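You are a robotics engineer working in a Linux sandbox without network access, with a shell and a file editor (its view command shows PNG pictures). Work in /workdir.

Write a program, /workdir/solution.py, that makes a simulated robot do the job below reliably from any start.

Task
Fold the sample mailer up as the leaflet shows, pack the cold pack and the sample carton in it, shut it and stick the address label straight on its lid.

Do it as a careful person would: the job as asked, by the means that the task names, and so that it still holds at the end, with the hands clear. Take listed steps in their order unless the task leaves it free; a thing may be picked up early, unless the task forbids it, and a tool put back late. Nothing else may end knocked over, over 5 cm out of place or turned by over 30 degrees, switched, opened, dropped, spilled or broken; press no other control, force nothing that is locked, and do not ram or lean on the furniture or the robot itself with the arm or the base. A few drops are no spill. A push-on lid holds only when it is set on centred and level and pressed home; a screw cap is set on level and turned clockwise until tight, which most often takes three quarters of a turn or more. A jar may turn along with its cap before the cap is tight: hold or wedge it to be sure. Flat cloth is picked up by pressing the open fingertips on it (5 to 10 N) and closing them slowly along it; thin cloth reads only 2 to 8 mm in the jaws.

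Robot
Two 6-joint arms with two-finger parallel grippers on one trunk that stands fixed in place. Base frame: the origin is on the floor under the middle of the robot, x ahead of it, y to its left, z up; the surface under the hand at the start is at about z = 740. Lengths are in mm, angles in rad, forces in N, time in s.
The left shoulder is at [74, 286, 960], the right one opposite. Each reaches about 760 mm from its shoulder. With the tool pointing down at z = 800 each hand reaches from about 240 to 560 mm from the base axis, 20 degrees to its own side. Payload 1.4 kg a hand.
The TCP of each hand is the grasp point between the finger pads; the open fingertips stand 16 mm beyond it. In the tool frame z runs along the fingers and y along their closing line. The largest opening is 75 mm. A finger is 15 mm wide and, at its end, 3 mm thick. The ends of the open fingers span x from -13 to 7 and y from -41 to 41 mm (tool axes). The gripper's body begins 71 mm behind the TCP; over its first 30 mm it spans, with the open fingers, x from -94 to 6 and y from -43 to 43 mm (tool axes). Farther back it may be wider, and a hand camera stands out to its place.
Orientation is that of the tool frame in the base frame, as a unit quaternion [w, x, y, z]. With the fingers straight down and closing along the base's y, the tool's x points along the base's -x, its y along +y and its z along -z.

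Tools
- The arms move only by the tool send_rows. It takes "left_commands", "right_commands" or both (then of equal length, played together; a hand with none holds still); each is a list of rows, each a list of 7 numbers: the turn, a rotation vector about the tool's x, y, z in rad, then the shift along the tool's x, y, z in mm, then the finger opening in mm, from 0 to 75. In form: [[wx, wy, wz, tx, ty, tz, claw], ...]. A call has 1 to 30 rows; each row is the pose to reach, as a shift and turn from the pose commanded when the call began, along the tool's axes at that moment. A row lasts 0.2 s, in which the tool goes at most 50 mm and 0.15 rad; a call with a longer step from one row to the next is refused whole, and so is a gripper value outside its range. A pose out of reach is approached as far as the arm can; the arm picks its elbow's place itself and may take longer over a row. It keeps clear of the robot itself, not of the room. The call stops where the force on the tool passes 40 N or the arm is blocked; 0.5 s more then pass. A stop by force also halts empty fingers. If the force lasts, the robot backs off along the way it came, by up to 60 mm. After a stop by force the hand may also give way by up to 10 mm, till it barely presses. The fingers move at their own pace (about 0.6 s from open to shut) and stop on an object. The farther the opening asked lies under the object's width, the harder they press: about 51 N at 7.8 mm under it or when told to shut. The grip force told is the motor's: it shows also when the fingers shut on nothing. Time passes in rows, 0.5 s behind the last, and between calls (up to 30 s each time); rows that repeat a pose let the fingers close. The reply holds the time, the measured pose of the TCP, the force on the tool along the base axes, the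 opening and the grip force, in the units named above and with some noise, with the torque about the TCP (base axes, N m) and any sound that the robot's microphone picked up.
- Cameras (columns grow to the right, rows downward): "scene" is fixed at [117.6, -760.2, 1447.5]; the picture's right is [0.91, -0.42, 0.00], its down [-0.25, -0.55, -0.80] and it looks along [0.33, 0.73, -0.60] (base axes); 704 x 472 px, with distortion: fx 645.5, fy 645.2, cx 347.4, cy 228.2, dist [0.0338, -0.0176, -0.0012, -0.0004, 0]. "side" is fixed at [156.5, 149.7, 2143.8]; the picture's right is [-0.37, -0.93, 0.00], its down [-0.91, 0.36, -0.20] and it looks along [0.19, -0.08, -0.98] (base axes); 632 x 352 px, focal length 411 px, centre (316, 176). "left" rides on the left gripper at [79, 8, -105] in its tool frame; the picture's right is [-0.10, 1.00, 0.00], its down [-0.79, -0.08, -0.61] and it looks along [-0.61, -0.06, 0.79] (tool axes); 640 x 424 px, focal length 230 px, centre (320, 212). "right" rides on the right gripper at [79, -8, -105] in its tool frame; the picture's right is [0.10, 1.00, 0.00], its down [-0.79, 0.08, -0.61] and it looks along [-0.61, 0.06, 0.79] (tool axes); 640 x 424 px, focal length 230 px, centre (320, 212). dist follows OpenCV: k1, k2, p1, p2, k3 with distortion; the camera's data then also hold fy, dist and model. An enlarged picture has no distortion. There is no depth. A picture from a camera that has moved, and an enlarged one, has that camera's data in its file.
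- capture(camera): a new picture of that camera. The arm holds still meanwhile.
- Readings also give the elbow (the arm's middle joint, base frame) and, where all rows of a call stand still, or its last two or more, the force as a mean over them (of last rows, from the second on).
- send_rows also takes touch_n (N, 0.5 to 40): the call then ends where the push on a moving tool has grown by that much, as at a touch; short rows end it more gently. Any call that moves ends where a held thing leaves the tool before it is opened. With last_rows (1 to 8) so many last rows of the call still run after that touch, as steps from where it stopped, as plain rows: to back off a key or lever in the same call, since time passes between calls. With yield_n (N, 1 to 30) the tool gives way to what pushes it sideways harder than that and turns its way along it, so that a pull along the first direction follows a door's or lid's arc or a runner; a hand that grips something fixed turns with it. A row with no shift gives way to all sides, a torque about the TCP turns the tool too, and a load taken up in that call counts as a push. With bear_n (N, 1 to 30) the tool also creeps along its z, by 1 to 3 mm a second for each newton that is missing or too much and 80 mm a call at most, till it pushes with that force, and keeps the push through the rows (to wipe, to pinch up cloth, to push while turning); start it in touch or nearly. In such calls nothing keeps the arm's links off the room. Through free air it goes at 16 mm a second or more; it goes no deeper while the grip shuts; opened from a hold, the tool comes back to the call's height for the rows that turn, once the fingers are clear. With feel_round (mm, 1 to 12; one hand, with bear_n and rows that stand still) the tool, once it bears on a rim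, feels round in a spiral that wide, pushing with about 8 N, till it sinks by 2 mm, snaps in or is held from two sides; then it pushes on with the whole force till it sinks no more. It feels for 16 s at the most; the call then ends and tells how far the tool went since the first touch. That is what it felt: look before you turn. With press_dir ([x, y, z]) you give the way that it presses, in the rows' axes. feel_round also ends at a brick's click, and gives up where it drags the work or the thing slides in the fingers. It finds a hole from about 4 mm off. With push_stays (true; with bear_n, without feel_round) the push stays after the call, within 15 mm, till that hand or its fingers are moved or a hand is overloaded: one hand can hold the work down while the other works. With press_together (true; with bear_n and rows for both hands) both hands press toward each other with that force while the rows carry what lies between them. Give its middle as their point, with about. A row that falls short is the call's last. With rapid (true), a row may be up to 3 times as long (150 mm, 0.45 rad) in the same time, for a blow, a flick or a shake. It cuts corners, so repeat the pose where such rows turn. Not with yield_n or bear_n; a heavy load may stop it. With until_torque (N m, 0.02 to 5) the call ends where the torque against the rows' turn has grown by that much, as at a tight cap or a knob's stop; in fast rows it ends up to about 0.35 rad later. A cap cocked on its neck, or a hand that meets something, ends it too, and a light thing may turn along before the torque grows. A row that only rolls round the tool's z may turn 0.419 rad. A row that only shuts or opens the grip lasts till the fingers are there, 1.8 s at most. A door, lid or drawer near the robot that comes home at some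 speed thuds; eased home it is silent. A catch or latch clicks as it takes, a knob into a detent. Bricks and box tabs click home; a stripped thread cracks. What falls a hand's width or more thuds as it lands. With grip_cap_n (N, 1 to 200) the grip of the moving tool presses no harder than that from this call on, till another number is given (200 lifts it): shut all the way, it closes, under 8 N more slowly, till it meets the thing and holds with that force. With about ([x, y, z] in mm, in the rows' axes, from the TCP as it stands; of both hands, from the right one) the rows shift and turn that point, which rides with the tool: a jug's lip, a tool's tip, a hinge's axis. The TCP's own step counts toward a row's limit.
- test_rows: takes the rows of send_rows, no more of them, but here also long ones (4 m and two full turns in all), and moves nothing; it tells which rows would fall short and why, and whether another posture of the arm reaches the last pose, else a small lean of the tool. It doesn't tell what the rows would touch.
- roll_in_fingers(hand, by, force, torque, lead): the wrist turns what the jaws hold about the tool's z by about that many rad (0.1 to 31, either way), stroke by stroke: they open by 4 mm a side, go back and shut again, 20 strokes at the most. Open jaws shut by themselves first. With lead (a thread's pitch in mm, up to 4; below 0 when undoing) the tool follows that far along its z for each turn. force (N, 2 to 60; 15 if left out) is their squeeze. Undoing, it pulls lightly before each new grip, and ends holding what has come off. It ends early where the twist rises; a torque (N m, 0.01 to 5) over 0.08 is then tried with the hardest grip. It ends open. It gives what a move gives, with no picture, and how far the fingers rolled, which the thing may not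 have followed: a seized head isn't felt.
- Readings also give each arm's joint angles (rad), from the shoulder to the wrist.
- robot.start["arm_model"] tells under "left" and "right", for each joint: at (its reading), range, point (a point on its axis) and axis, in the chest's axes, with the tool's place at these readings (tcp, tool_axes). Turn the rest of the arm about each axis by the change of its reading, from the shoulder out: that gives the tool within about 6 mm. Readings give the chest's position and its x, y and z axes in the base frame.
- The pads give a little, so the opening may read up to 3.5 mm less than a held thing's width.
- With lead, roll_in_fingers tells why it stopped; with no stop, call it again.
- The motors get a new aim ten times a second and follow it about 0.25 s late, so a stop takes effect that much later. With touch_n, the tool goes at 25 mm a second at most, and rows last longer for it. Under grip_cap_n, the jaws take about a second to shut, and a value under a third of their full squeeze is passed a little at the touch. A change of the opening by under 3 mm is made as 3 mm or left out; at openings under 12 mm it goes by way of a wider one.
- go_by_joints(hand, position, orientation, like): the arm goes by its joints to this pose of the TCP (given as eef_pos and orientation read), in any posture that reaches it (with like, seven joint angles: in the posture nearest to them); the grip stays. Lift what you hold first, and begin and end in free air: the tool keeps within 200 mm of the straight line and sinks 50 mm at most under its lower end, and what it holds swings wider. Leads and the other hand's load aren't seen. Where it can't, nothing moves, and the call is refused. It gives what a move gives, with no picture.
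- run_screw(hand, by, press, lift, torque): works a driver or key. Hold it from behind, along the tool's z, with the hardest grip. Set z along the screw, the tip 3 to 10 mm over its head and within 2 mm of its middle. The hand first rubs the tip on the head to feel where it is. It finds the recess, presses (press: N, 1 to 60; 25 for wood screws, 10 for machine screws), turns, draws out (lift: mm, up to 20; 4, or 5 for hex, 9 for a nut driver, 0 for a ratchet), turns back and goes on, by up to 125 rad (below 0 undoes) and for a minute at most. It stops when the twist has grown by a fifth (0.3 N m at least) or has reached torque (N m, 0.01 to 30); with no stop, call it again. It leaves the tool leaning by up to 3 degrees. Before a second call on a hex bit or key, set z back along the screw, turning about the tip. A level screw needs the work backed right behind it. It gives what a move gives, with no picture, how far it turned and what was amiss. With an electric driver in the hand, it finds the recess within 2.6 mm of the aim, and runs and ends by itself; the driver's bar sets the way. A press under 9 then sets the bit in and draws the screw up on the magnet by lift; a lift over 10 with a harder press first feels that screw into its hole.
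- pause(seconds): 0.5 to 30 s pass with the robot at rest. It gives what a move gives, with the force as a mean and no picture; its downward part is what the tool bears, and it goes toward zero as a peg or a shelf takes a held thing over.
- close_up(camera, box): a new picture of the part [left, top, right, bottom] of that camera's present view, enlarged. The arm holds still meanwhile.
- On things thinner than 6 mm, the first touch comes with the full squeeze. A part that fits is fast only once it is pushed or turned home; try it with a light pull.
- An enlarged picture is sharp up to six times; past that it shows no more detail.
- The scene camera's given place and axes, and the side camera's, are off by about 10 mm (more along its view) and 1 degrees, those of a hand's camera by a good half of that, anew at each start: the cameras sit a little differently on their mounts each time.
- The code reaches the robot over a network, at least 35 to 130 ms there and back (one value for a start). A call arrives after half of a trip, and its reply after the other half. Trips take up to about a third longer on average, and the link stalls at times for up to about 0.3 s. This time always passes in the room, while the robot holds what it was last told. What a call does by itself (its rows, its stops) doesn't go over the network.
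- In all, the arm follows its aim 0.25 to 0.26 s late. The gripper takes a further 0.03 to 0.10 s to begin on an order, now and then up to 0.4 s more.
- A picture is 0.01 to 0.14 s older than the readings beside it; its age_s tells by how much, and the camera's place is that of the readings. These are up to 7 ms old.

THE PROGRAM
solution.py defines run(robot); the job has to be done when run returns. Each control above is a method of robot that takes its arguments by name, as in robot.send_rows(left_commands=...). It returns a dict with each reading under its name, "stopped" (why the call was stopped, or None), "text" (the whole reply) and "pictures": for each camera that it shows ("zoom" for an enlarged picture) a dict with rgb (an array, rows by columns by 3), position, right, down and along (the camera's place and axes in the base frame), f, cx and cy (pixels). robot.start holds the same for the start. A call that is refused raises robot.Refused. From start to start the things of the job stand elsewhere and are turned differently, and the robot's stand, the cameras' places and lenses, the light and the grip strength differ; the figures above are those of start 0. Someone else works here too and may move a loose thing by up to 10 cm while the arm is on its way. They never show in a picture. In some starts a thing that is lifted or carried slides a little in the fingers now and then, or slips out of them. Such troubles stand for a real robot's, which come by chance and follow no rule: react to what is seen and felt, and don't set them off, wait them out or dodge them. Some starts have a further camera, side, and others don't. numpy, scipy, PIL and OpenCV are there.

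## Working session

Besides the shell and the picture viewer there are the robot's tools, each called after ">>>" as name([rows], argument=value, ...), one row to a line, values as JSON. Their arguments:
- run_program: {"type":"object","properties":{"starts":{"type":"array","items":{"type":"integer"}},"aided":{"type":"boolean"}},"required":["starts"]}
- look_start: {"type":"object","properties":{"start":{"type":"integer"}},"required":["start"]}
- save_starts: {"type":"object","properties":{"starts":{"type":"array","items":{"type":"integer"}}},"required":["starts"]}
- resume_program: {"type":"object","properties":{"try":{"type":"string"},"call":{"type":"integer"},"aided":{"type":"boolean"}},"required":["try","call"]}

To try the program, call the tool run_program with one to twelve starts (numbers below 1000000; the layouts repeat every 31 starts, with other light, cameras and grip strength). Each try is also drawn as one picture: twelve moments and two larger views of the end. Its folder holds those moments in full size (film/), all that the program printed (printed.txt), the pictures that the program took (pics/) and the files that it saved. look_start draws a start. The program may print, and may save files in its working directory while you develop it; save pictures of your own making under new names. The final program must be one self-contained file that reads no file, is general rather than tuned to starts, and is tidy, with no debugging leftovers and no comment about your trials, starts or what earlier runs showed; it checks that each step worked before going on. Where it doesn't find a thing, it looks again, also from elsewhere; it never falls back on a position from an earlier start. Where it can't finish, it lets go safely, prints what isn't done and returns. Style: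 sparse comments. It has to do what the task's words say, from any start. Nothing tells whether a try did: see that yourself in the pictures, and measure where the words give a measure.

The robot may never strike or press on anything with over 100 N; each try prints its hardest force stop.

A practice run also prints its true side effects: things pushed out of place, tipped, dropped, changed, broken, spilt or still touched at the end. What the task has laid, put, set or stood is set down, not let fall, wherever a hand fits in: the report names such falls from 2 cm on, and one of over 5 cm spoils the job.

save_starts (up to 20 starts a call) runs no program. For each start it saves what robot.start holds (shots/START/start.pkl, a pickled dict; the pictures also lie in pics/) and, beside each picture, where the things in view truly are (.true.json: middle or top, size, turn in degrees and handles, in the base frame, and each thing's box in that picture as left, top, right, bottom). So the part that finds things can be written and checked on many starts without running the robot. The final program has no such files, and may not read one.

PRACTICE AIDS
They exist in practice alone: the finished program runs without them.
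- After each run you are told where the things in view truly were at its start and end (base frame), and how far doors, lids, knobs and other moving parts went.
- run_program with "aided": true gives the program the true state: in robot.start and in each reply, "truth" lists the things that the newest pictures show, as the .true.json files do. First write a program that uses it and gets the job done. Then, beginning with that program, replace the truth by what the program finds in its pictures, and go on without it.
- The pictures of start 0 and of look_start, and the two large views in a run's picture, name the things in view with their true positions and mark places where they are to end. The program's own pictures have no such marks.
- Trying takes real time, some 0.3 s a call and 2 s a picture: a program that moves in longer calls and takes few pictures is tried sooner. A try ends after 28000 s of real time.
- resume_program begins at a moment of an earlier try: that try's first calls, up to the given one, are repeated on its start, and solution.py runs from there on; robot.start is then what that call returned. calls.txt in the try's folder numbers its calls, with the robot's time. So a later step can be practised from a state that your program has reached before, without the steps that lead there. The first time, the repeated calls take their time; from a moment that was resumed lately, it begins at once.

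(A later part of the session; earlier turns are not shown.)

```bash
cd /workdir; mkdir -p dev; cat > dev/kin0.py <<'E'
import pickle,numpy as np
from scipy.spatial.transform import Rotation as Rot
np.set_printoptions(precision=2,suppress=True,linewidth=150)
for s in (0,5,17):
  st=pickle.load(open(f'shots/{s}/start.pkl','rb'))
  for h in('left','right'):
    m=st['arm_model'][h]
    idx=[0,1,3,4,5,6]
    q=np.array(m['at'])[idx];P=np.array(m['point'])[idx];A=np.array(m['axis'])[idx];A/=np.linalg.norm(A,axis=1)[:,None]
    q0=np.array([0,0,np.pi/2,np.pi/2,np.pi/2,0])
    R=np.eye(3);t=np.zeros(3);Ps=[];As=[]
    for i in range(6):
        Ps.append(R@P[i]+t);As.append(R@A[i])
        Ri=Rot.from_rotvec(A[i]*(q0[i]-q[i])).as_matrix()
        t=R@(P[i]-Ri@P[i])+t;R=R@Ri
    print(s,h);print(np.hstack([Ps,As]));print(R@m['tcp']+t, (R@np.array(m['tool_axes']).T).T.ravel())
E
python3 dev/kin0.py
```

```text
0 left
[[ 60.   300.   -40.9    0.     0.    -1.  ]
 [ 79.94 299.98   0.     0.     1.     0.  ]
 [ 79.99 299.99 263.99   0.     1.     0.  ]
 [325.03 299.93 323.97   0.     1.     0.  ]
 [364.52 300.04 250.03   1.    -0.    -0.  ]
 [325.   299.96 214.67   0.    -0.     1.  ]]
[280.97 299.94  83.71] [-1.  0.  0.  0.  1. -0. -0.  0. -1.]
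0 right
[[  60.   -300.    -40.9     0.      0.      1.  ]
 [  79.99 -300.      0.      0.      1.      0.  ]
 [  79.94 -299.99  263.97    0.      1.     -0.  ]
 [ 325.03 -299.99  324.05    0.      1.      0.  ]
 [ 364.49 -300.04  250.06   -1.      0.     -0.  ]
 [ 325.01 -300.    214.74    0.     -0.     -1.  ]]
[ 281.   -300.02   83.67] [-1.  0. -0.  0.  1.  0.  0. -0. -1.]
5 left
[[ 60.   300.   -40.9    0.     0.    -1.  ]
 [ 80.02 299.97  -0.     0.     1.     0.  ]
 [ 79.96 299.98 263.98   0.     1.     0.  ]
 [324.98 299.92 324.02   0.     1.     0.  ]
 [364.46 299.99 250.03   1.    -0.     0.  ]
 [324.95 299.95 214.71  -0.    -0.     1.  ]]
[280.92 300.06  83.65] [-1.  0. -0.  0.  1.  0.  0.  0. -1.]
5 right
[[  60.   -300.    -40.9     0.      0.      1.  ]
 [  80.02 -299.93    0.     -0.      1.      0.  ]
 [  80.   -299.98  263.97   -0.      1.      0.  ]
 [ 325.02 -299.93  324.     -0.      1.     -0.  ]
 [ 364.44 -299.99  249.99   -1.     -0.      0.  ]
 [ 324.99 -300.01  214.7     0.      0.     -1.  ]]
[ 281.   -299.95   83.73] [-1. -0. -0. -0.  1.  0.  0.  0. -1.]
17 left
[[ 60.   300.   -40.9    0.     0.    -1.  ]
 [ 80.   299.98   0.    -0.     1.     0.  ]
 [ 79.97 300.04 263.97  -0.     1.    -0.  ]
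 [324.99 299.94 324.03  -0.     1.    -0.  ]
 [364.45 300.   250.02   1.     0.     0.  ]
 [324.94 300.03 214.73   0.     0.     1.  ]]
[281.02 300.06  83.7 ] [-1. -0. -0. -0.  1. -0. -0. -0. -1.]
17 right
[[  60.   -300.    -40.9     0.      0.      1.  ]
 [  80.01 -299.96    0.     -0.      1.      0.  ]
 [  79.99 -299.99  264.02   -0.      1.     -0.  ]
 [ 325.   -300.    323.99   -0.      1.     -0.  ]
 [ 364.53 -300.02  250.03   -1.     -0.     -0.  ]
 [ 325.02 -300.02  214.68    0.     -0.     -1.  ]]
[ 281.02 -300.03   83.71] [-1. -0. -0. -0.  1. -0.  0. -0. -1.]
```

```bash
cd /workdir; cat > dev/kin.py <<'E'
import numpy as np
from scipy.spatial.transform import Rotation as Rot
LO=np.array([-2.583,-1.536,0.035,-1.536,0.035,-2.059]);HI=np.array([3.019,2.059,3.054,1.536,3.107,2.059])
Q0=np.array([0,0,np.pi/2,np.pi/2,np.pi/2,0])
DOWN=np.diag([-1.,1,-1])
def rot(v): return Rot.from_rotvec(v).as_matrix()
def rz(a): return rot([0,0,a])
def ry(a): return rot([0,a,0])
def rx(a): return rot([a,0,0])
def pose(R,p):
    T=np.eye(4);T[:3,:3]=R;T[:3,3]=p;return T
def chain(h):
    s=1 if h=='left' else -1
    P=np.array([[60,0,0],[80,0,0],[80,0,264],[325,0,324],[325,0,250],[325,0,214.7]])+[0,300*s,960.]
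    A=np.array([[0,0,-s],[0,1,0],[0,1,0],[0,1,0],[s,0,0],[0,0,s]],float)
    return P,A,pose(DOWN,[281,300*s,1043.7])
def fk(h,q,full=False):
    P,A,M=chain(h);T=np.eye(4);out=[]
    for i in range(6):
        out.append((T[:3,:3]@P[i]+T[:3,3],T[:3,:3]@A[i]))
        R=rot(A[i]*(q[i]-Q0[i]));T=T@pose(R,P[i]-R@P[i])
    return (T@M,out) if full else T@M
def ik(h,T):
    s=1 if h=='left' else -1
    R=T[:3,:3];W=T[:3,3]-44*R[:,0]-166.3*R[:,2]-[60,300*s,960]
    a=np.arctan2(W[1],W[0]);L=rz(-a)@R@DOWN
    pitch,b,c=Rot.from_matrix(L).as_euler('YXZ')
    r=np.hypot(W[0],W[1])-20+74*np.sin(pitch);z=W[2]+74*np.cos(pitch)
    l1,l2=264,np.hypot(245,60);d=np.hypot(r,z)
    k=(d*d-l1*l1-l2*l2)/(2*l1*l2)
    if abs(k)>1: return None
    e=np.arccos(k);q2=np.arctan2(r,z)-np.arctan2(l2*np.sin(e),l1+l2*np.cos(e))
    q3=e-np.arctan2(245,60);q4=pitch-q2-q3
    return np.array([-s*a,q2,q3,q4,s*b,s*c])+Q0
def margin(h,T):
    q=ik(h,T)
    return -9 if q is None else min((q-LO).min(),(HI-q).min())
def quat(R):
    x,y,z,w=Rot.from_matrix(R).as_quat();return [w,x,y,z]
def unquat(q): return Rot.from_quat([q[1],q[2],q[3],q[0]]).as_matrix()
E
cd dev; python3 - <<'E'
from kin import *
import pickle
np.set_printoptions(precision=2,suppress=True,linewidth=200)
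st=pickle.load(open('../shots/0/start.pkl','rb'))
for h in('left','right'):
    q=np.delete(st[h+'_joint angles'],2);T=fk(h,q);print(T[:3,3],st[h+'_eef_pos'],q,ik(h,T))
for z in (760,850,950,1000):
  print('z',z,' left, default orientation; rows x, cols y from -200..700')
  for x in range(200,751,75):
    print(x,np.array([margin('left',pose(DOWN,[x,y,z])) for y in range(-200,701,100)]))
E
```

```text
[266.02  62.02 953.75] [265.8, 61.6, 953.6] [0.76 0.28 1.61 1.25 1.57 0.75] [0.76 0.28 1.61 1.25 1.57 0.75]
[ 294.08 -156.11 1017.95] [293.7, -156.2, 1017.6] [0.47 0.16 1.5  1.48 1.56 0.46] [0.47 0.16 1.5  1.48 1.56 0.46]
z 760  left, default orientation; rows x, cols y from -200..700
200 [0.21 0.74 0.98 0.7  0.44 0.34 0.44 0.7  0.98 0.74]
275 [-9.    0.61  0.87  0.96  0.73  0.65  0.73  0.96  0.87  0.61]
350 [-9.    0.36  0.71  0.89  0.99  0.99  0.99  0.89  0.71  0.36]
425 [-9.   -9.    0.46  0.69  0.8   0.83  0.8   0.69  0.46 -9.  ]
500 [-9.   -9.   -9.    0.34  0.53  0.58  0.53  0.34 -9.   -9.  ]
575 [-9 -9 -9 -9 -9 -9 -9 -9 -9 -9]
650 [-9 -9 -9 -9 -9 -9 -9 -9 -9 -9]
725 [-9 -9 -9 -9 -9 -9 -9 -9 -9 -9]
z 850  left, default orientation; rows x, cols y from -200..700
200 [-9.    0.47  0.66  0.75  0.59  0.51  0.59  0.75  0.66  0.47]
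275 [-9.    0.34  0.58  0.7   0.75  0.76  0.75  0.7   0.58  0.34]
350 [-9.   -9.    0.44  0.6   0.67  0.69  0.67  0.6   0.44 -9.  ]
425 [-9.   -9.    0.16  0.42  0.52  0.55  0.52  0.42  0.16 -9.  ]
500 [-9.   -9.   -9.   -9.    0.25  0.31  0.25 -9.   -9.   -9.  ]
575 [-9 -9 -9 -9 -9 -9 -9 -9 -9 -9]
650 [-9 -9 -9 -9 -9 -9 -9 -9 -9 -9]
725 [-9 -9 -9 -9 -9 -9 -9 -9 -9 -9]
z 950  left, default orientation; rows x, cols y from -200..700
200 [-9.    0.09  0.29  0.34  0.31  0.28  0.31  0.34  0.29  0.09]
275 [-9.   -0.12  0.22  0.31  0.34  0.34  0.34  0.31  0.22 -0.12]
350 [-9.   -9.    0.06  0.23  0.29  0.31  0.29  0.23  0.06 -9.  ]
425 [-9.   -9.   -9.    0.03  0.16  0.19  0.16  0.03 -9.   -9.  ]
500 [-9 -9 -9 -9 -9 -9 -9 -9 -9 -9]
575 [-9 -9 -9 -9 -9 -9 -9 -9 -9 -9]
650 [-9 -9 -9 -9 -9 -9 -9 -9 -9 -9]
725 [-9 -9 -9 -9 -9 -9 -9 -9 -9 -9]
z 1000  left, default orientation; rows x, cols y from -200..700
200 [-9.   -0.17  0.09  0.14  0.11  0.08  0.11  0.14  0.09 -0.17]
275 [-9.   -9.    0.01  0.12  0.14  0.14  0.14  0.12  0.01 -9.  ]
350 [-9.   -9.   -0.25  0.02  0.09  0.11  0.09  0.02 -0.25 -9.  ]
425 [-9.   -9.   -9.   -9.   -0.07 -0.03 -0.07 -9.   -9.   -9.  ]
500 [-9 -9 -9 -9 -9 -9 -9 -9 -9 -9]
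575 [-9 -9 -9 -9 -9 -9 -9 -9 -9 -9]
650 [-9 -9 -9 -9 -9 -9 -9 -9 -9 -9]
725 [-9 -9 -9 -9 -9 -9 -9 -9 -9 -9]
```

```bash
cd /workdir; cat > dev/e1.py <<'E'
def run(robot):
    r=robot.go_by_joints(hand="left",position=[260,520,950],orientation=quat(rz(0.7)@DOWN))
    print(r["text"]); print(r.keys())
    r=robot.go_by_joints(hand="right",position=[260,-520,950],orientation=quat(rz(-0.7)@DOWN))
    r=robot.capture(camera="side")
    print(r.keys())
    p=r["pictures"]["side"]
    def pr(X):
        d=np.array(X)-p["position"]; return np.array([d@p["right"],d@p["down"]])/(d@p["along"])*p["f"]+[p["cx"],p["cy"]]
    c=pr([450+80,110,741])
    r=robot.close_up(camera="side",box=[int(c[0]-90),int(c[1]-90),int(c[0]+90),int(c[1]+90)])
    print(r["text"])
    for dx,dy in ((0,-110),(0,110),(180,0)):
        c=pr([441+dx,112+dy,741])
        r=robot.close_up(camera="side",box=[int(c[0]-50),int(c[1]-50),int(c[0]+50),int(c[1]+50)])
    c=pr([800,110,850])
    r=robot.close_up(camera="side",box=[int(c[0]-90),int(c[1]-70),int(c[0]+90),int(c[1]+70)])
    r=robot.send_rows(left_commands=[[0,0,0,0,0,0,0]]*4)
    print(r["text"], r["pictures"].keys())
    r=robot.capture(camera="left")
    r=robot.go_by_joints(hand="left",position=[470,200,820],orientation=quat(DOWN))
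    r=robot.capture(camera="left")
    r=robot.capture(camera="scene")
    p=r["pictures"]["scene"]
    c=pr([470,200,900])
    r=robot.close_up(camera="scene",box=[int(c[0]-130),int(c[1]-110),int(c[0]+130),int(c[1]+110)])
    r=robot.go_by_joints(hand="left",position=[470,200,820],orientation=quat(rz(-1.0)@DOWN))
    r=robot.close_up(camera="scene",box=[int(c[0]-130),int(c[1]-110),int(c[0]+130),int(c[1]+110)])
    r=robot.send_rows(left_commands=[[0,0,0,0,0,0,50]]*4)
    r=robot.close_up(camera="scene",box=[int(c[0]-100),int(c[1]-60),int(c[0]+100),int(c[1]+100)])
    r=robot.go_by_joints(hand="left",position=[400,200,820],orientation=quat(rz(0.8)@DOWN))
    r=robot.close_up(camera="scene",box=[int(c[0]-130),int(c[1]-110),int(c[0]+130),int(c[1]+110)])
    print(robot.test_rows(right_commands=[[0,0,0,-400,0,0,75]])["text"])
E
cat dev/kin.py dev/e1.py > solution.py
```

```text
(no output)
```

>>> run_program(starts=[16], aided=true)

```text
start 16: the program crashed; ended at 4 s after 8 calls; force stops 0; side effects: none; picture: runs/006_start16/film.png
truly, at the start (base frame, mm): sample mailer middle [441.0, 112.0, 741.0], turned -89.0 degrees; cold pack middle [543.0, 429.0, 749.0], turned 109.0 degrees; sample mailer inside top [445.0, 112.0, 743.0], turned -89.0 degrees; sample carton middle [361.0, 412.0, 749.0], turned 177.0 degrees; address label middle [485.0, -301.0, 816.0], turned -54.0 degrees; sample mailer right front ear middle [355.0, -1.0, 741.0], turned to -0.0 degrees (shut 90.0, open 0.0); sample mailer left front ear middle [349.0, 221.0, 741.0], turned to -0.0 degrees (shut 90.0, open 0.0); sample mailer left inner wall middle [437.0, 301.0, 741.0], turned to 0.0 degrees (shut 90.0, open 0.0); sample mailer left wall top middle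 [437.0, 267.0, 741.0], turned to 0.0 degrees (shut 90.0, open 0.0); sample mailer left outer wall middle [438.0, 232.0, 741.0], turned to -0.0 degrees (shut 90.0, open 0.0); sample mailer front wall middle [351.0, 110.0, 741.0], turned to 0.0 degrees (shut 90.0, open 0.0); sample mailer right wall top middle [445.0, -43.0, 741.0], turned to 0.0 degrees (shut 90.0, open 0.0); sample mailer right outer wall middle [444.0, -8.0, 741.0], turned to -0.0 degrees (shut 90.0, open 0.0); sample mailer right inner wall middle [446.0, -77.0, 741.0], turned to 0.0 degrees (shut 90.0, open 0.0); sample mailer left back ear middle [528.0, 225.0, 741.0], turned to 0.0 degrees (shut 90.0, open 0.0); sample mailer right back ear middle [533.0, 3.0, 741.0], turned to 0.0 degrees (shut 90.0, open 0.0)
truly, at the end (base frame, mm): sample mailer middle [441.0, 112.0, 741.0], turned -89.0 degrees; cold pack middle [543.0, 429.0, 749.0], turned 109.0 degrees; sample mailer inside top [445.0, 112.0, 743.0], turned -89.0 degrees; sample carton middle [361.0, 412.0, 749.0], turned 177.0 degrees; address label middle [485.0, -301.0, 816.0], turned -54.0 degrees; sample mailer left inner wall middle [437.0, 301.0, 741.0], turned to 0.0 degrees (shut 90.0, open 0.0); sample mailer left wall top middle [437.0, 267.0, 741.0], turned to 0.0 degrees (shut 90.0, open 0.0); sample mailer left front ear middle [349.0, 221.0, 741.0], turned to -0.0 degrees (shut 90.0, open 0.0); sample mailer left outer wall middle [438.0, 232.0, 741.0], turned to -0.0 degrees (shut 90.0, open 0.0); label feeder middle [534.0, -265.0, 777.0], turned -54.0 degrees
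truly, parts that move: sample mailer right front ear turns from 90 (shut) to 0 (open) degrees: -0 at the start, -0 to -0 on the way, -0 at the end; sample mailer left front ear turns from 90 (shut) to 0 (open) degrees: -0 at the start, -0 to -0 on the way, -0 at the end; sample mailer left inner wall turns from 90 (shut) to 0 (open) degrees: 0 at the start, 0 to 0 on the way, 0 at the end; sample mailer left wall top turns from 90 (shut) to 0 (open) degrees: 0 at the start, 0 to 0 on the way, 0 at the end; sample mailer left outer wall turns from 90 (shut) to 0 (open) degrees: -0 at the start, -0 to -0 on the way, -0 at the end; sample mailer front wall turns from 90 (shut) to 0 (open) degrees: 0 at the start, 0 to 0 on the way, 0 at the end; sample mailer right wall top turns from 90 (shut) to 0 (open) degrees: 0 at the start, 0 to 0 on the way, 0 at the end; sample mailer right outer wall turns from 90 (shut) to 0 (open) degrees: -0 at the start, -0 to -0 on the way, -0 at the end
t: 1.3
left_eef_pos: [258.7, 519.9, 950.3]
left_orientation: [0.004, -0.351, 0.936, 0.007]
left_wrist_force: [-1.2, -1.9, -1.5]
left_torque: [0.01, 0.0, 0.03]
left_finger_gap: 74.9
left_gripper_force: 0.0
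left_joint angles: [-0.817, 0.251, 0.0, 1.656, 1.22, 1.58, -0.098]
left_elbow: [118.9, 363.0, 1215.9]
right_eef_pos: [271.6, -23.9, 953.8]
right_orientation: [0.004, -0.007, 1.0, -0.002]
right_wrist_force: [-0.1, 0.4, 0.1]
right_torque: [-0.02, -0.01, 0.04]
right_finger_gap: 74.9
right_gripper_force: 0.1
right_joint angles: [0.829, 0.405, 0.0, 1.44, 1.295, 1.58, 0.813]
right_elbow: [143.9, -209.0, 1202.8]
chest position: [-0.1, -0.2, 960.0]
chest axes: [[1.0, 0.0001, 0.0], [-0.0001, 1.0, 0.0], [0.0, 0.0, 1.0]]
dict_keys(['stopped', 'text', 't', 'left_eef_pos', 'left_orientation', 'left_wrist_force', 'left_torque', 'left_finger_gap', 'left_gripper_force', 'left_joint angles', 'left_elbow', 'right_eef_pos', 'right_orientation', 'right_wrist_force', 'right_torque', 'right_finger_gap', 'right_gripper_force', 'right_joint angles', 'right_elbow', 'chest position', 'chest axes', 'truth', 'pictures'])
dict_keys(['stopped', 'text', 'taken', 'truth', 'pictures'])
1.96 times; it has an f, cx and cy of its own
Traceback (most recent call last):
  File "solution.py", line 57, in run
    r=robot.close_up(camera="side",box=[int(c[0]-90),int(c[1]-70),int(c[0]+90),int(c[1]+70)])
Refused: -7 is not a number from 0 to 352
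```

```bash
cd /workdir; python3 - <<'E'
s=open('dev/e1.py').read()
s=s.replace('def run(robot):\n','''def run(robot):
    cu=robot.close_up
    def close_up(camera,box):
        W,H={"side":(632,352),"scene":(704,472)}[camera]
        return cu(camera=camera,box=[max(0,box[0]),max(0,box[1]),min(W,box[2]),min(H,box[3])])
''').replace('robot.close_up(','close_up(').replace('print(r["text"]); print(r.keys())','').replace('print(r["text"], r["pictures"].keys())','print(r["text"][-100:], r["pictures"].keys())')
open('dev/e1.py','w').write(s)
E
cat dev/kin.py dev/e1.py > solution.py
```

```text
(no output)
```

>>> run_program(starts=[16], aided=true)

```text
start 16: the program ran to its end; ended at 12 s after 21 calls; force stops 0; side effects: none; picture: runs/007_start16/film.png
truly, at the start (base frame, mm): sample mailer middle [441.0, 112.0, 741.0], turned -89.0 degrees; cold pack middle [543.0, 429.0, 749.0], turned 109.0 degrees; sample mailer inside top [445.0, 112.0, 743.0], turned -89.0 degrees; sample carton middle [361.0, 412.0, 749.0], turned 177.0 degrees; address label middle [485.0, -301.0, 816.0], turned -54.0 degrees; sample mailer right front ear middle [355.0, -1.0, 741.0], turned to -0.0 degrees (shut 90.0, open 0.0); sample mailer left front ear middle [349.0, 221.0, 741.0], turned to -0.0 degrees (shut 90.0, open 0.0); sample mailer left inner wall middle [437.0, 301.0, 741.0], turned to 0.0 degrees (shut 90.0, open 0.0); sample mailer left wall top middle [437.0, 267.0, 741.0], turned to 0.0 degrees (shut 90.0, open 0.0); sample mailer left outer wall middle [438.0, 232.0, 741.0], turned to -0.0 degrees (shut 90.0, open 0.0); sample mailer front wall middle [351.0, 110.0, 741.0], turned to 0.0 degrees (shut 90.0, open 0.0); sample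 mailer right wall top middle [445.0, -43.0, 741.0], turned to 0.0 degrees (shut 90.0, open 0.0); sample mailer right outer wall middle [444.0, -8.0, 741.0], turned to -0.0 degrees (shut 90.0, open 0.0); sample mailer right inner wall middle [446.0, -77.0, 741.0], turned to 0.0 degrees (shut 90.0, open 0.0); sample mailer left back ear middle [528.0, 225.0, 741.0], turned to 0.0 degrees (shut 90.0, open 0.0); sample mailer right back ear middle [533.0, 3.0, 741.0], turned to 0.0 degrees (shut 90.0, open 0.0)
truly, at the end (base frame, mm): sample mailer middle [441.0, 112.0, 741.0], turned -89.0 degrees; cold pack middle [543.0, 429.0, 749.0], turned 109.0 degrees; sample mailer inside top [445.0, 112.0, 743.0], turned -89.0 degrees; sample carton middle [361.0, 412.0, 749.0], turned 177.0 degrees; address label middle [485.0, -301.0, 816.0], turned -54.0 degrees; sample mailer left front ear middle [349.0, 221.0, 741.0], turned to -0.0 degrees (shut 90.0, open 0.0); sample mailer left outer wall middle [438.0, 232.0, 741.0], turned to -0.0 degrees (shut 90.0, open 0.0); sample mailer left wall top middle [437.0, 267.0, 741.0], turned to 0.0 degrees (shut 90.0, open 0.0); sample mailer front wall middle [351.0, 110.0, 741.0], turned to 0.0 degrees (shut 90.0, open 0.0); sample mailer left inner wall middle [437.0, 301.0, 741.0], turned to 0.0 degrees (shut 90.0, open 0.0); sample mailer left back ear middle [528.0, 225.0, 741.0], turned to 0.0 degrees (shut 90.0, open 0.0); sample mailer back wall middle [532.0, 114.0, 741.0], turned to -0.0 degrees (shut 90.0, open 0.0); sample mailer right front ear middle [355.0, -1.0, 741.0], turned to -0.0 degrees (shut 90.0, open 0.0); sample mailer right outer wall middle [444.0, -8.0, 741.0], turned to -0.0 degrees (shut 90.0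, open 0.0); sample mailer left lid wing middle [619.0, 217.0, 741.0], turned to 0.0 degrees (shut 90.0, open 0.0); sample mailer right back ear middle [533.0, 3.0, 741.0], turned to 0.0 degrees (shut 90.0, open 0.0)
truly, parts that move: sample mailer right front ear turns from 90 (shut) to 0 (open) degrees: -0 at the start, -0 to -0 on the way, -0 at the end; sample mailer left front ear turns from 90 (shut) to 0 (open) degrees: -0 at the start, -0 to -0 on the way, -0 at the end; sample mailer left inner wall turns from 90 (shut) to 0 (open) degrees: 0 at the start, 0 to 0 on the way, 0 at the end; sample mailer left wall top turns from 90 (shut) to 0 (open) degrees: 0 at the start, 0 to 0 on the way, 0 at the end; sample mailer left outer wall turns from 90 (shut) to 0 (open) degrees: -0 at the start, -0 to -0 on the way, -0 at the end; sample mailer front wall turns from 90 (shut) to 0 (open) degrees: 0 at the start, 0 to 0 on the way, 0 at the end; sample mailer right wall top turns from 90 (shut) to 0 (open) degrees: 0 at the start, 0 to 0 on the way, 0 at the end; sample mailer right outer wall turns from 90 (shut) to 0 (open) degrees: -0 at the start, -0 to -0 on the way, -0 at the end
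dict_keys(['stopped', 'text', 'taken', 'truth', 'pictures'])
1.96 times; it has an f, cx and cy of its own

chest position: [-0.1, -0.2, 960.0]
chest axes: [[1.0, 0.0, 0.0], [0.0, 1.0, 0.0], [0.0, 0.0, 1.0]] dict_keys([])
right hand would fall short: row 1 (row 1: joint 4 at its end (1 is at the shoulder); short by 277.0 mm and 0.0 rad; no clear posture reaches the last pose from here)
```

```bash
cd /workdir; ls runs/007_start16/pics | grep png; cat > dev/mont.py <<'E'
import sys,cv2,numpy as np
# mont.py out cols scale gamma files...
out,cols,sc,g=sys.argv[1],int(sys.argv[2]),float(sys.argv[3]),float(sys.argv[4])
ims=[]
for f in sys.argv[5:]:
    im=cv2.imread(f); im=(255*(im/255.)**g).astype(np.uint8)
    im=cv2.resize(im,None,fx=sc,fy=sc,interpolation=cv2.INTER_AREA if sc<1 else cv2.INTER_CUBIC)
    cv2.putText(im,f.split('/')[-1][:-4],(4,14),0,0.5,(0,255,255),1);ims.append(im)
H=max(i.shape[0] for i in ims);W=max(i.shape[1] for i in ims)
rows=(len(ims)+cols-1)//cols
M=np.zeros((H*rows,W*cols,3),np.uint8)
for k,i in enumerate(ims): M[k//cols*H:k//cols*H+i.shape[0],k%cols*W:k%cols*W+i.shape[1]]=i
cv2.imwrite(out,M)
E
cd runs/007_start16/pics; python3 /workdir/dev/mont.py /workdir/tmp/a.png 2 1 0.5 $(ls *.png | tail -7 | grep -v scene)
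```

```text
000_left.png
000_right.png
000_scene.png
000_side.png
003_side.png
004_zoom.png
005_zoom.png
006_zoom.png
007_zoom.png
008_zoom.png
011_left.png
013_left.png
014_scene.png
015_zoom.png
017_zoom.png
019_zoom.png
021_zoom.png
```

View /workdir/tmp/a.png

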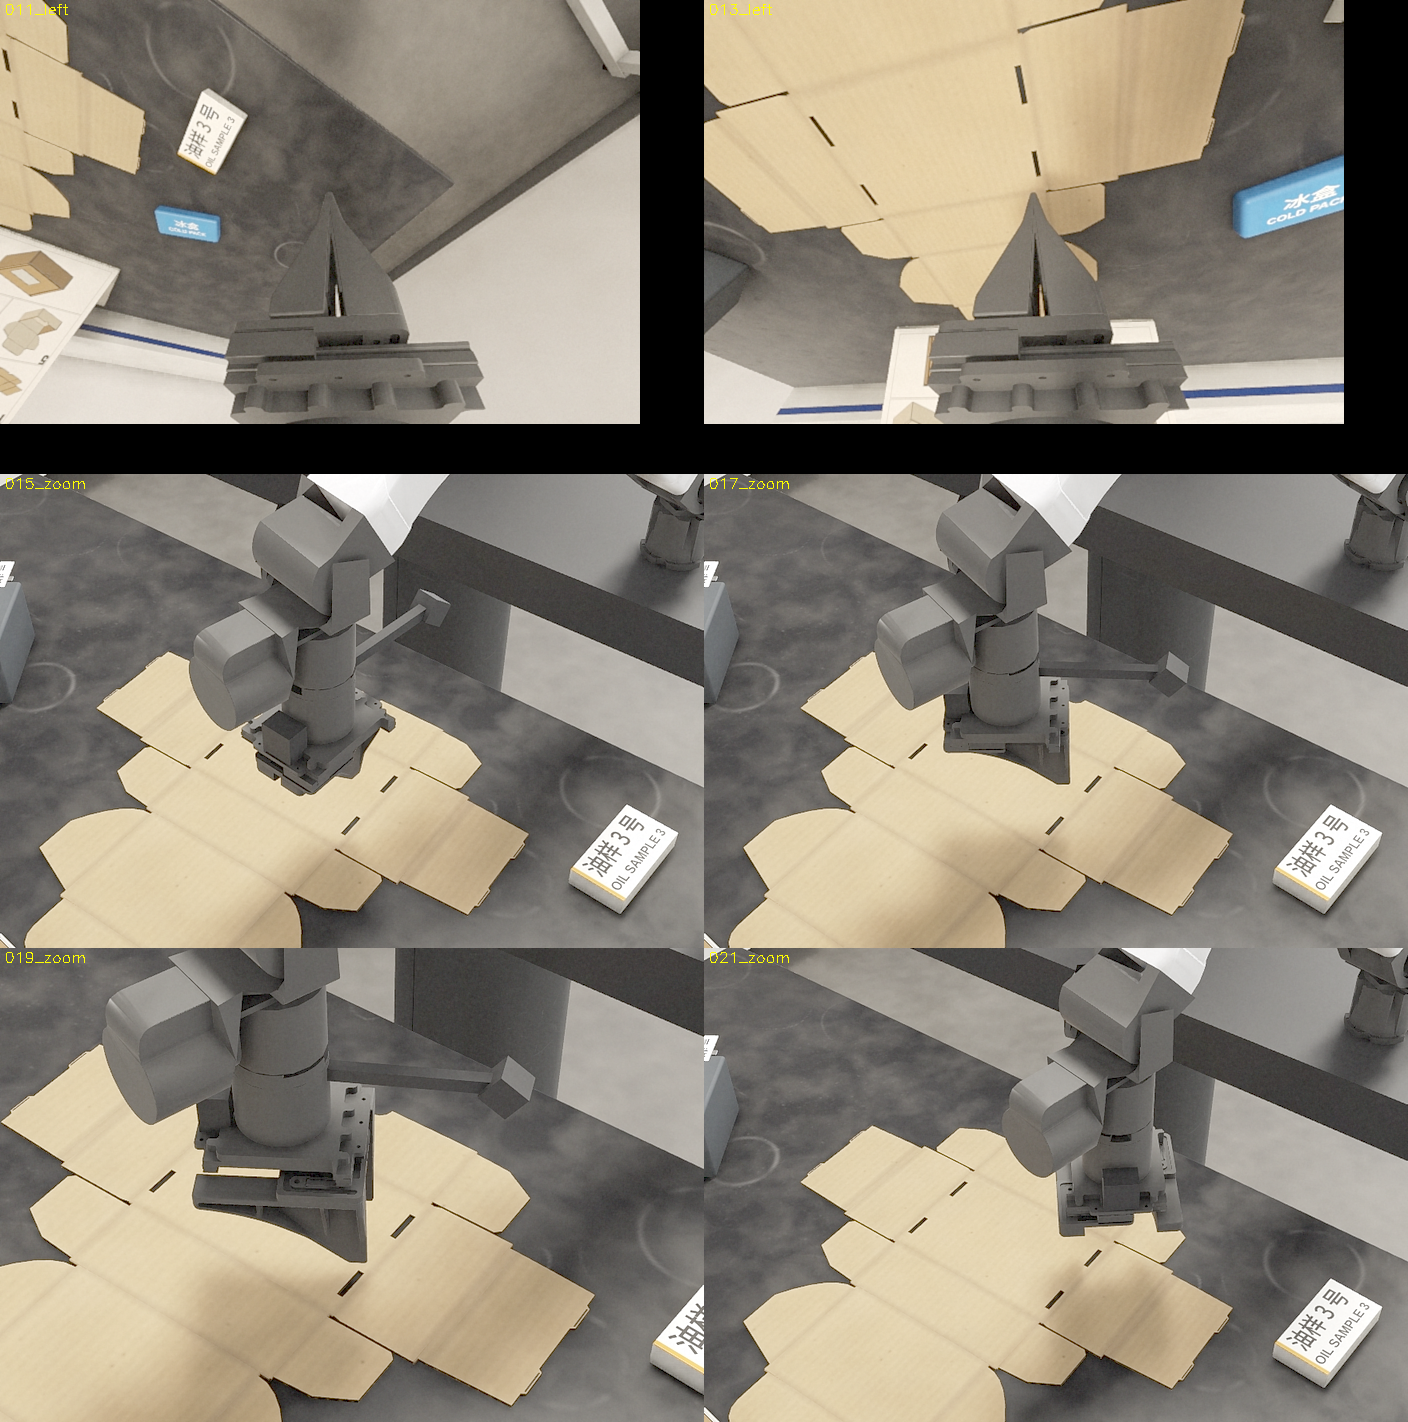

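```bash
cd /workdir; cat > dev/rect.py <<'E'
import json,cv2,numpy as np
def loadpic(f):
    p=json.load(open(f[:-4]+'.json'));p={k:(np.array(v) if isinstance(v,list) else v) for k,v in p.items()}
    p['rgb']=cv2.imread(f)[:,:,::-1].copy();return p
def proj(p,X):
    d=np.asarray(X,float)-p['position'];z=d@p['along'];x=d@p['right']/z;y=d@p['down']/z
    if 'dist' in p:
        k1,k2,p1,p2,k3=p['dist'];r=x*x+y*y;g=1+k1*r+k2*r*r+k3*r**3
        x,y=x*g+2*p1*x*y+p2*(r+2*x*x),y*g+p1*(r+2*y*y)+2*p2*x*y
    return np.stack([x*p['f']+p['cx'],y*p.get('fy',p['f'])+p['cy']],-1)
def ortho(p,c,yaw,ur,vr,s,z):
    u,v=np.meshgrid(np.arange(ur[0],ur[1],1/s),np.arange(vr[1],vr[0],-1/s))
    X=np.stack([c[0]+u*np.cos(yaw)-v*np.sin(yaw),c[1]+u*np.sin(yaw)+v*np.cos(yaw),0*u+z],-1)
    m=proj(p,X).astype(np.float32)-0.5
    return cv2.remap(p['rgb'],m[...,0],m[...,1],cv2.INTER_CUBIC)
E
cd dev; python3 - <<'E'
from rect import *
p=loadpic('../runs/007_start16/pics/004_zoom.png')
im=ortho(p,[441,112],np.radians(-89),(-260,260),(-160,330),2,742.5)
cv2.imwrite('../tmp/a.png',im[:,:,::-1])
E
cd ..; python3 dev/mont.py tmp/b.png 1 2 0.8 runs/007_start16/pics/008_zoom.png
```

```text
(no output)
```

View /workdir/tmp/a.png

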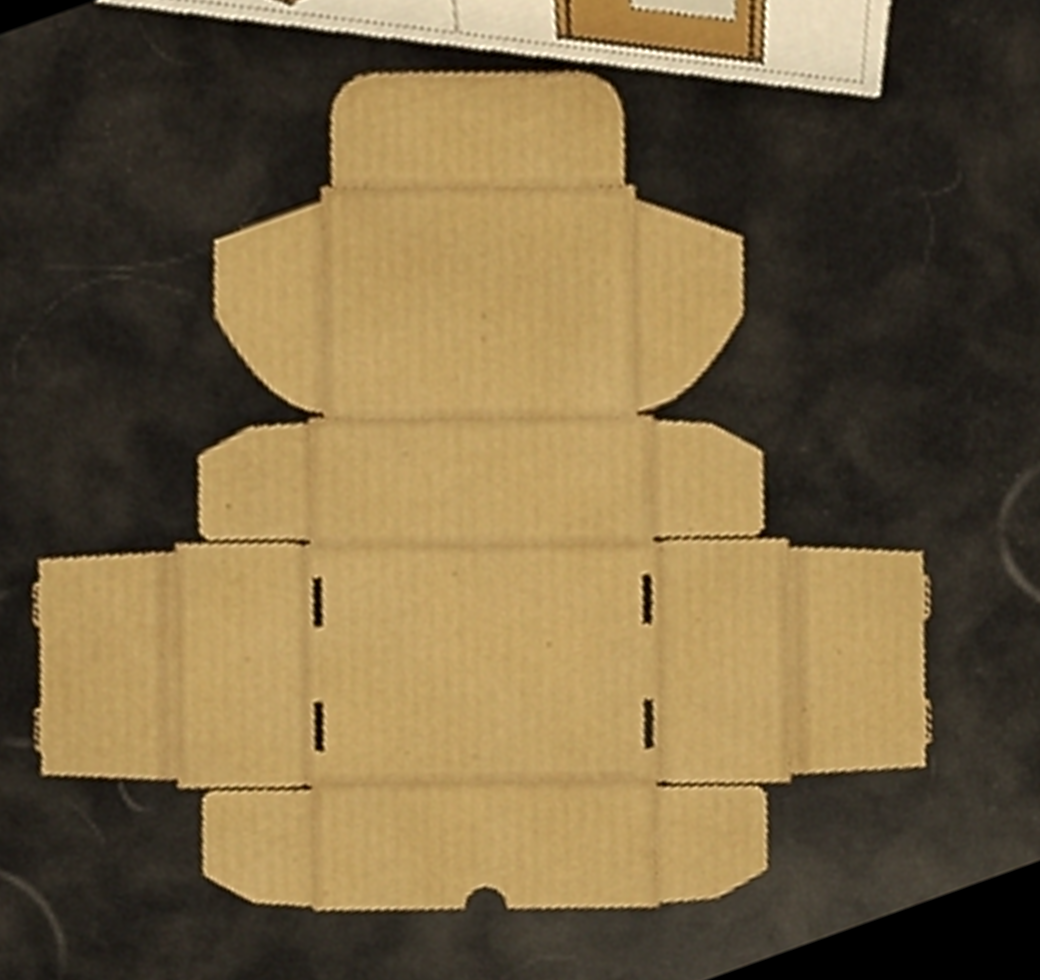

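View /workdir/tmp/b.png

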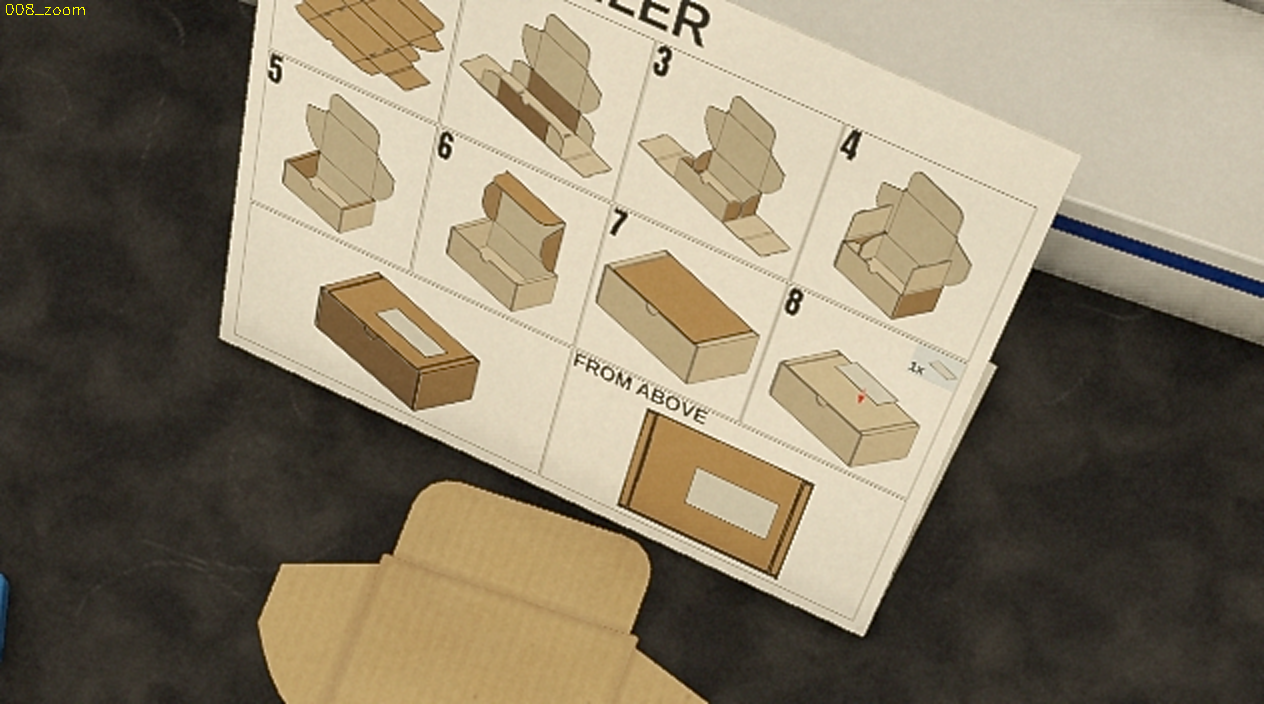

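```bash
cd /workdir/dev; cat > outline.py <<'E'
from rect import *
from scipy.optimize import least_squares
from scipy.spatial import cKDTree
np.set_printoptions(precision=1,suppress=True,linewidth=200)
S=4;acc=None
for n in ('004','005','006','007'):
    p=loadpic(f'../runs/007_start16/pics/{n}_zoom.png')
    im=ortho(p,[441,112],np.radians(-89),(-260,260),(-160,330),S,742.5).astype(float)
    q=dict(p);q['rgb']=np.full_like(p['rgb'],255);q['rgb'][:4]=0;q['rgb'][-4:]=0;q['rgb'][:,:4]=0;q['rgb'][:,-4:]=0
    w=(ortho(q,[441,112],np.radians(-89),(-260,260),(-160,330),S,742.5)[...,:1]>250)*(0.02 if n=='004' else 1)
    acc=(im*w,w) if acc is None else (acc[0]+im*w,acc[1]+w)
im=acc[0]/np.maximum(acc[1],1e-6)
g=cv2.GaussianBlur(im[...,0],(0,0),1.5);ch=cv2.GaussianBlur(im[...,0]-im[...,2],(0,0),3)
m=((g>122)&(ch>20)).astype(np.uint8)
n,l,st,_=cv2.connectedComponentsWithStats(m);m=(l==1+np.argmax(st[1:,4])).astype(np.uint8)
cs,_=cv2.findContours(m,cv2.RETR_LIST,cv2.CHAIN_APPROX_NONE);cs=[c[:,0] for c in cs if len(c)>100]
tomm=lambda c:np.stack([c[:,0]/S-260,330-c[:,1]/S],1)
P=tomm(np.vstack(cs))+[18,1.5]
def H(h,P):
    d=1+P@h[6:8]*1e-4;return (P+P@h[:4].reshape(2,2).T*1e-2+h[4:6])/d[:,None]
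h=np.zeros(8)
for it in range(15):
    Q=H(h,P);j=cKDTree(Q).query(Q*[-1,1])[1]
    e1=(abs(Q[:,0])>214)&(abs(Q[:,1])<15);e2=(Q[:,1]<-117)&(abs(Q[:,0])>20)&(abs(Q[:,0])<75);e3=(Q[:,1]>288)&(abs(Q[:,0])<50)
    e4=(abs(abs(Q[:,1])-60)<3)&(abs(Q[:,0])>100)&(abs(Q[:,0])<135)
    def f(h):
        Q=H(h,P);return np.r_[(Q*[-1,1]-Q[j]).ravel()*.3,abs(Q[e1,0]).mean()*20-220.0*20,(Q[e2,1].mean()+121.3)*20,(Q[e3,1].mean()-292.5)*20,20*(Q[e4&(Q[:,1]>0),1].mean()+Q[e4&(Q[:,1]<0),1].mean())]
    h=least_squares(f,h).x
print(h)
for c in cs:
    Q=H(h,tomm(c)+[18,1.5]).astype(np.float32)
    print(cv2.approxPolyDP(Q[:,None],0.7,True)[:,0].round(1).astype(float).round(1).tolist())
u,v=np.meshgrid(np.arange(0,230,.25),np.arange(300,-130,-.25));G=np.stack([u.ravel(),v.ravel()],1);X=G.copy()
for i in range(20): X+=G-H(h,X)
X-=[18,1.5];o=cv2.remap(im.astype(np.uint8),((X[:,0]+260)*S).reshape(u.shape).astype(np.float32),((330-X[:,1])*S).reshape(u.shape).astype(np.float32),1)
cv2.imwrite('../tmp/a.png',o[680:1720,240:,::-1])
E
python3 outline.py
```

```text
[-0.4  1.1 -0.9 -1.1  0.5 -0.2 -0.1 -0.1]
[[-84.0, -18.5], [-79.8, -19.0], [-79.6, -41.7], [-80.3, -43.2], [-83.8, -43.2], [-84.5, -42.2]]
[[80.6, -18.5], [84.3, -19.0], [84.6, -41.7], [83.8, -43.2], [80.3, -43.2], [79.6, -42.2], [79.6, -19.2]]
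[[-80.7, 43.3], [-79.7, 42.0], [-79.7, 19.5], [-83.2, 18.3], [-84.4, 19.1], [-84.4, 42.8]]
[[80.3, 43.2], [84.5, 42.4], [84.5, 19.1], [83.7, 18.4], [79.8, 19.2]]
[[59.1, 290.8], [50.8, 292.6], [-51.0, 292.6], [-59.5, 290.7], [-67.0, 285.5], [-71.6, 278.4], [-73.2, 269.5], [-72.7, 237.0], [-78.2, 235.3], [-78.3, 229.3], [-131.8, 210.1], [-131.8, 175.7], [-130.2, 169.5], [-117.2, 150.1], [-103.6, 135.4], [-94.7, 129.2], [-86.8, 125.6], [-79.1, 124.6], [-77.9, 122.4], [-84.9, 121.7], [-86.9, 119.2], [-115.3, 117.4], [-140.0, 104.0], [-140.6, 66.5], [-136.4, 62.0], [-86.5, 61.8], [-86.2, 59.1], [-89.2, 58.6], [-93.9, 60.2], [-151.6, 60.1], [-153.6, 55.7], [-175.7, 55.4], [-220.2, 52.5], [-220.3, 42.4], [-222.8, 40.7], [-223.3, 39.0], [-222.6, 35.8], [-222.3, 38.7], [-221.3, 38.7], [-221.7, 22.5], [-222.7, 24.2], [-222.1, 34.1], [-223.1, 35.0], [-223.2, 21.7], [-220.0, 18.2], [-220.1, -19.2], [-222.8, -21.4], [-223.1, -26.1], [-222.1, -26.6], [-222.6, -22.9], [-221.1, -22.7], [-221.5, -39.2], [-222.3, -38.7], [-222.7, -34.0], [-223.2, -38.4], [-219.8, -42.9], [-220.1, -52.5], [-180.0, -55.4], [-154.5, -55.8], [-152.5, -56.8], [-152.5, -59.8], [-94.9, -60.3], [-89.7, -58.9], [-86.2, -59.7], [-86.5, -62.2], [-136.1, -61.9], [-140.2, -65.8], [-140.3, -103.3], [-115.1, -117.4], [-86.3, -119.4], [-85.3, -121.4], [-11.0, -120.9], [-9.7, -116.2], [-5.4, -111.8], [0.3, -110.4], [5.5, -111.9], [9.0, -115.1], [11.2, -121.3], [84.2, -121.3], [87.2, -119.1], [115.1, -117.4], [140.5, -103.3], [140.0, -65.5], [136.2, -62.0], [86.6, -62.0], [85.8, -60.5], [86.6, -59.6], [89.6, -58.8], [96.3, -60.4], [152.5, -60.2], [153.5, -56.0], [219.8, -52.9], [220.0, -43.0], [223.0, -39.0], [222.7, -23.9], [221.9, -24.7], [222.3, -38.8], [221.0, -38.8], [220.9, -23.2], [222.7, -22.9], [223.0, -21.7], [220.0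, -18.7], [219.9, 18.2], [223.2, 21.9], [222.4, 37.5], [221.8, 22.4], [221.0, 24.2], [221.5, 39.3], [222.7, 38.5], [223.0, 40.0], [220.0, 42.8], [219.6, 53.2], [154.1, 55.7], [152.9, 56.7], [152.2, 60.2], [96.9, 60.4], [89.4, 58.7], [86.0, 59.7], [86.5, 61.9], [135.4, 61.8], [140.5, 66.0], [140.7, 102.9], [139.7, 104.1], [114.6, 117.7], [87.6, 119.2], [85.4, 121.7], [80.2, 121.7], [77.9, 123.0], [78.9, 124.4], [85.4, 125.1], [92.7, 128.0], [104.3, 135.9], [114.2, 146.2], [123.8, 159.3], [131.7, 172.4], [131.9, 208.9], [130.4, 210.9], [78.6, 229.6], [78.2, 235.3], [73.4, 236.1], [72.7, 237.1], [73.1, 268.6], [71.4, 278.3], [66.7, 285.5]]
```

View /workdir/tmp/a.png

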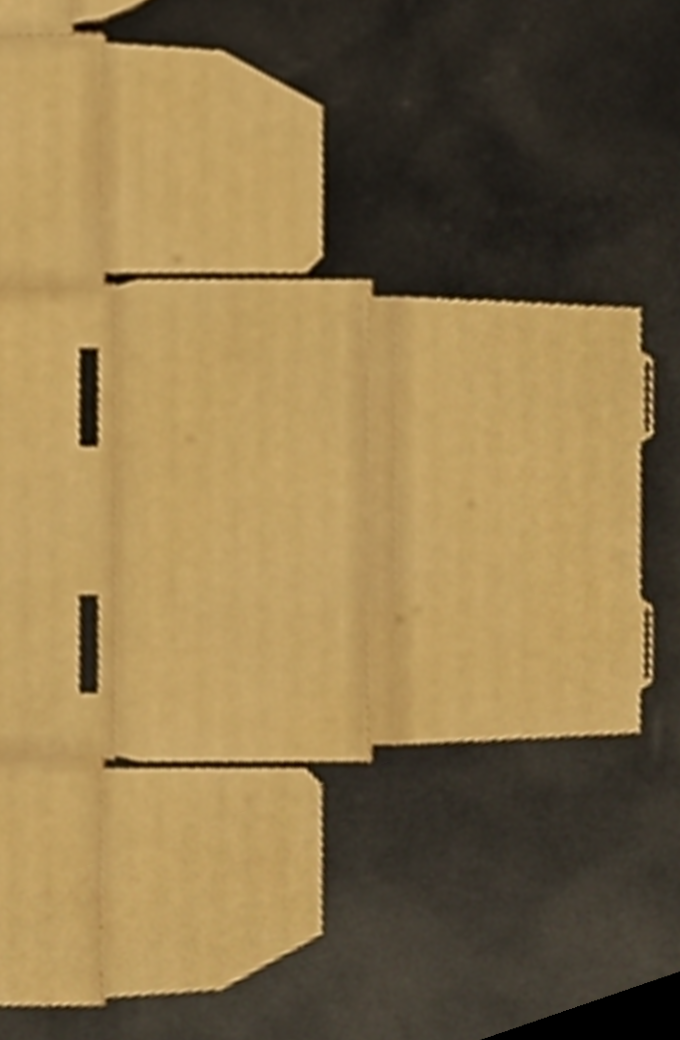

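```bash
cd /workdir; cat > dev/bot0.py <<'E'
import pickle,time
HANDS=('left','right')
def inv(T):
    return pose(T[:3,:3].T,-T[:3,:3].T@T[:3,3])
def rotvec(R): return Rot.from_matrix(R).as_rotvec()
def between(A,B,s):
    return pose(A[:3,:3]@rot(s*rotvec(A[:3,:3].T@B[:3,:3])),A[:3,3]+s*(B[:3,3]-A[:3,3]))
def line(A,B,step=30,turn=0.12,n=1):
    n=max(n,int(np.ceil(max(np.linalg.norm(B[:3,3]-A[:3,3])/step,np.linalg.norm(rotvec(A[:3,:3].T@B[:3,:3]))/turn))))
    return [between(A,B,(i+1)/n) for i in range(n)]
class Bot:
    def __init__(s,robot):
        s.robot=robot;s.r=robot.start;s.log=[]
        s.cmd={h:s.read(h) for h in HANDS};s.claw={h:75. for h in HANDS}
    def read(s,h): return pose(unquat(s.r[h+'_orientation']),s.r[h+'_eef_pos'])
    def q(s,h): return np.delete(s.r[h+'_joint angles'],2)
    def note(s,kind,**k):
        s.log.append(dict(kind=kind,r={a:b for a,b in s.r.items() if a!='pictures'},cmd=dict(s.cmd),**k))
    def jump(s,h,T):
        s.r=s.robot.go_by_joints(hand=h,position=T[:3,3].tolist(),orientation=quat(T[:3,:3]));s.cmd[h]=T;s.note('jump')
    def play(s,paths,claw=None,**o):
        n=max(len(p) for p in paths.values());s.claw.update(claw or {})
        for i in range(0,n,30):
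            a={}
            for h,p in paths.items():
                seg=[p[min(j,len(p)-1)] for j in range(i,min(n,i+30))];B=inv(s.cmd[h])
                a[h+'_commands']=[[*map(float,rotvec((B@T)[:3,:3])),*map(float,(B@T)[:3,3]),float(s.claw[h])] for T in seg];s.cmd[h]=seg[-1]
            s.r=s.robot.send_rows(**a,**o);s.note('rows')
            if s.r['stopped']: print('STOP',s.r['stopped']);return False
        return True
    def go(s,h,T,step=30,claw=None,hold=0,**o):
        return s.play({h:line(s.cmd[h],T,step)+[T]*hold},None if claw is None else {h:claw},**o)
    def shot(s,cam):
        r=s.robot.capture(camera=cam);p=r['pictures'][cam];s.note('shot',cam=cam,pic=p,truth=r.get('truth'));return p
    def save(s): pickle.dump(s.log,open('log.pkl','wb'))
E
cat > dev/e2.py <<'E'
def run(robot):
    b=Bot(robot);rng=np.random.default_rng(1)
    m=robot.start['truth'][0];c=np.array(m['centre'])
    park={'left':pose(rz(0.7)@DOWN,[260,520,950]),'right':pose(rz(-0.7)@DOWN,[260,-520,950])}
    for h in HANDS: b.jump(h,park[h])
    b.shot('scene');b.shot('side')
    for h in HANDS:
        sg=1 if h=='left' else -1
        b.go(h,pose(DOWN,[360,sg*60+60,900]),claw=0)
        k=0
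        while k<24:
            R=rz(rng.uniform(-1.6,1.6)-sg*.6)@ry(rng.uniform(-.9,.3))@rx(rng.uniform(-.7,.7))@DOWN
            T=pose(R,[c[0]+rng.uniform(-130,80),c[1]+rng.uniform(-170,130),rng.uniform(800,880)])
            cam=T@[79,0,-105,1];d=R@[-.61,0,.79];hit=cam[:3]+d*(741-cam[2])/d[2]
            if d[2]>-.5 or np.linalg.norm(hit[:2]-c[:2]-[40,0])>130 or min(margin(h,X) for X in line(b.cmd[h],T))<.12: continue
            if cam[2]<830 or (T@[-94,0,-71,1])[2]<810 or cam[0]<200: continue
            b.go(h,T,hold=2);b.shot(h);k+=1
            e=inv(b.cmd[h])@b.read(h)
            if k<6: print(h,np.round(b.read(h)[:3,3]-T[:3,3],1),np.round(np.degrees(rotvec(e[:3,:3])),1),b.r[h+'_wrist_force'])
        b.go(h,pose(DOWN,[360,sg*60+60,900]));b.jump(h,park[h])
    b.save()
E
cat dev/kin.py dev/bot0.py dev/e2.py > solution.py
```

```text
(no output)
```

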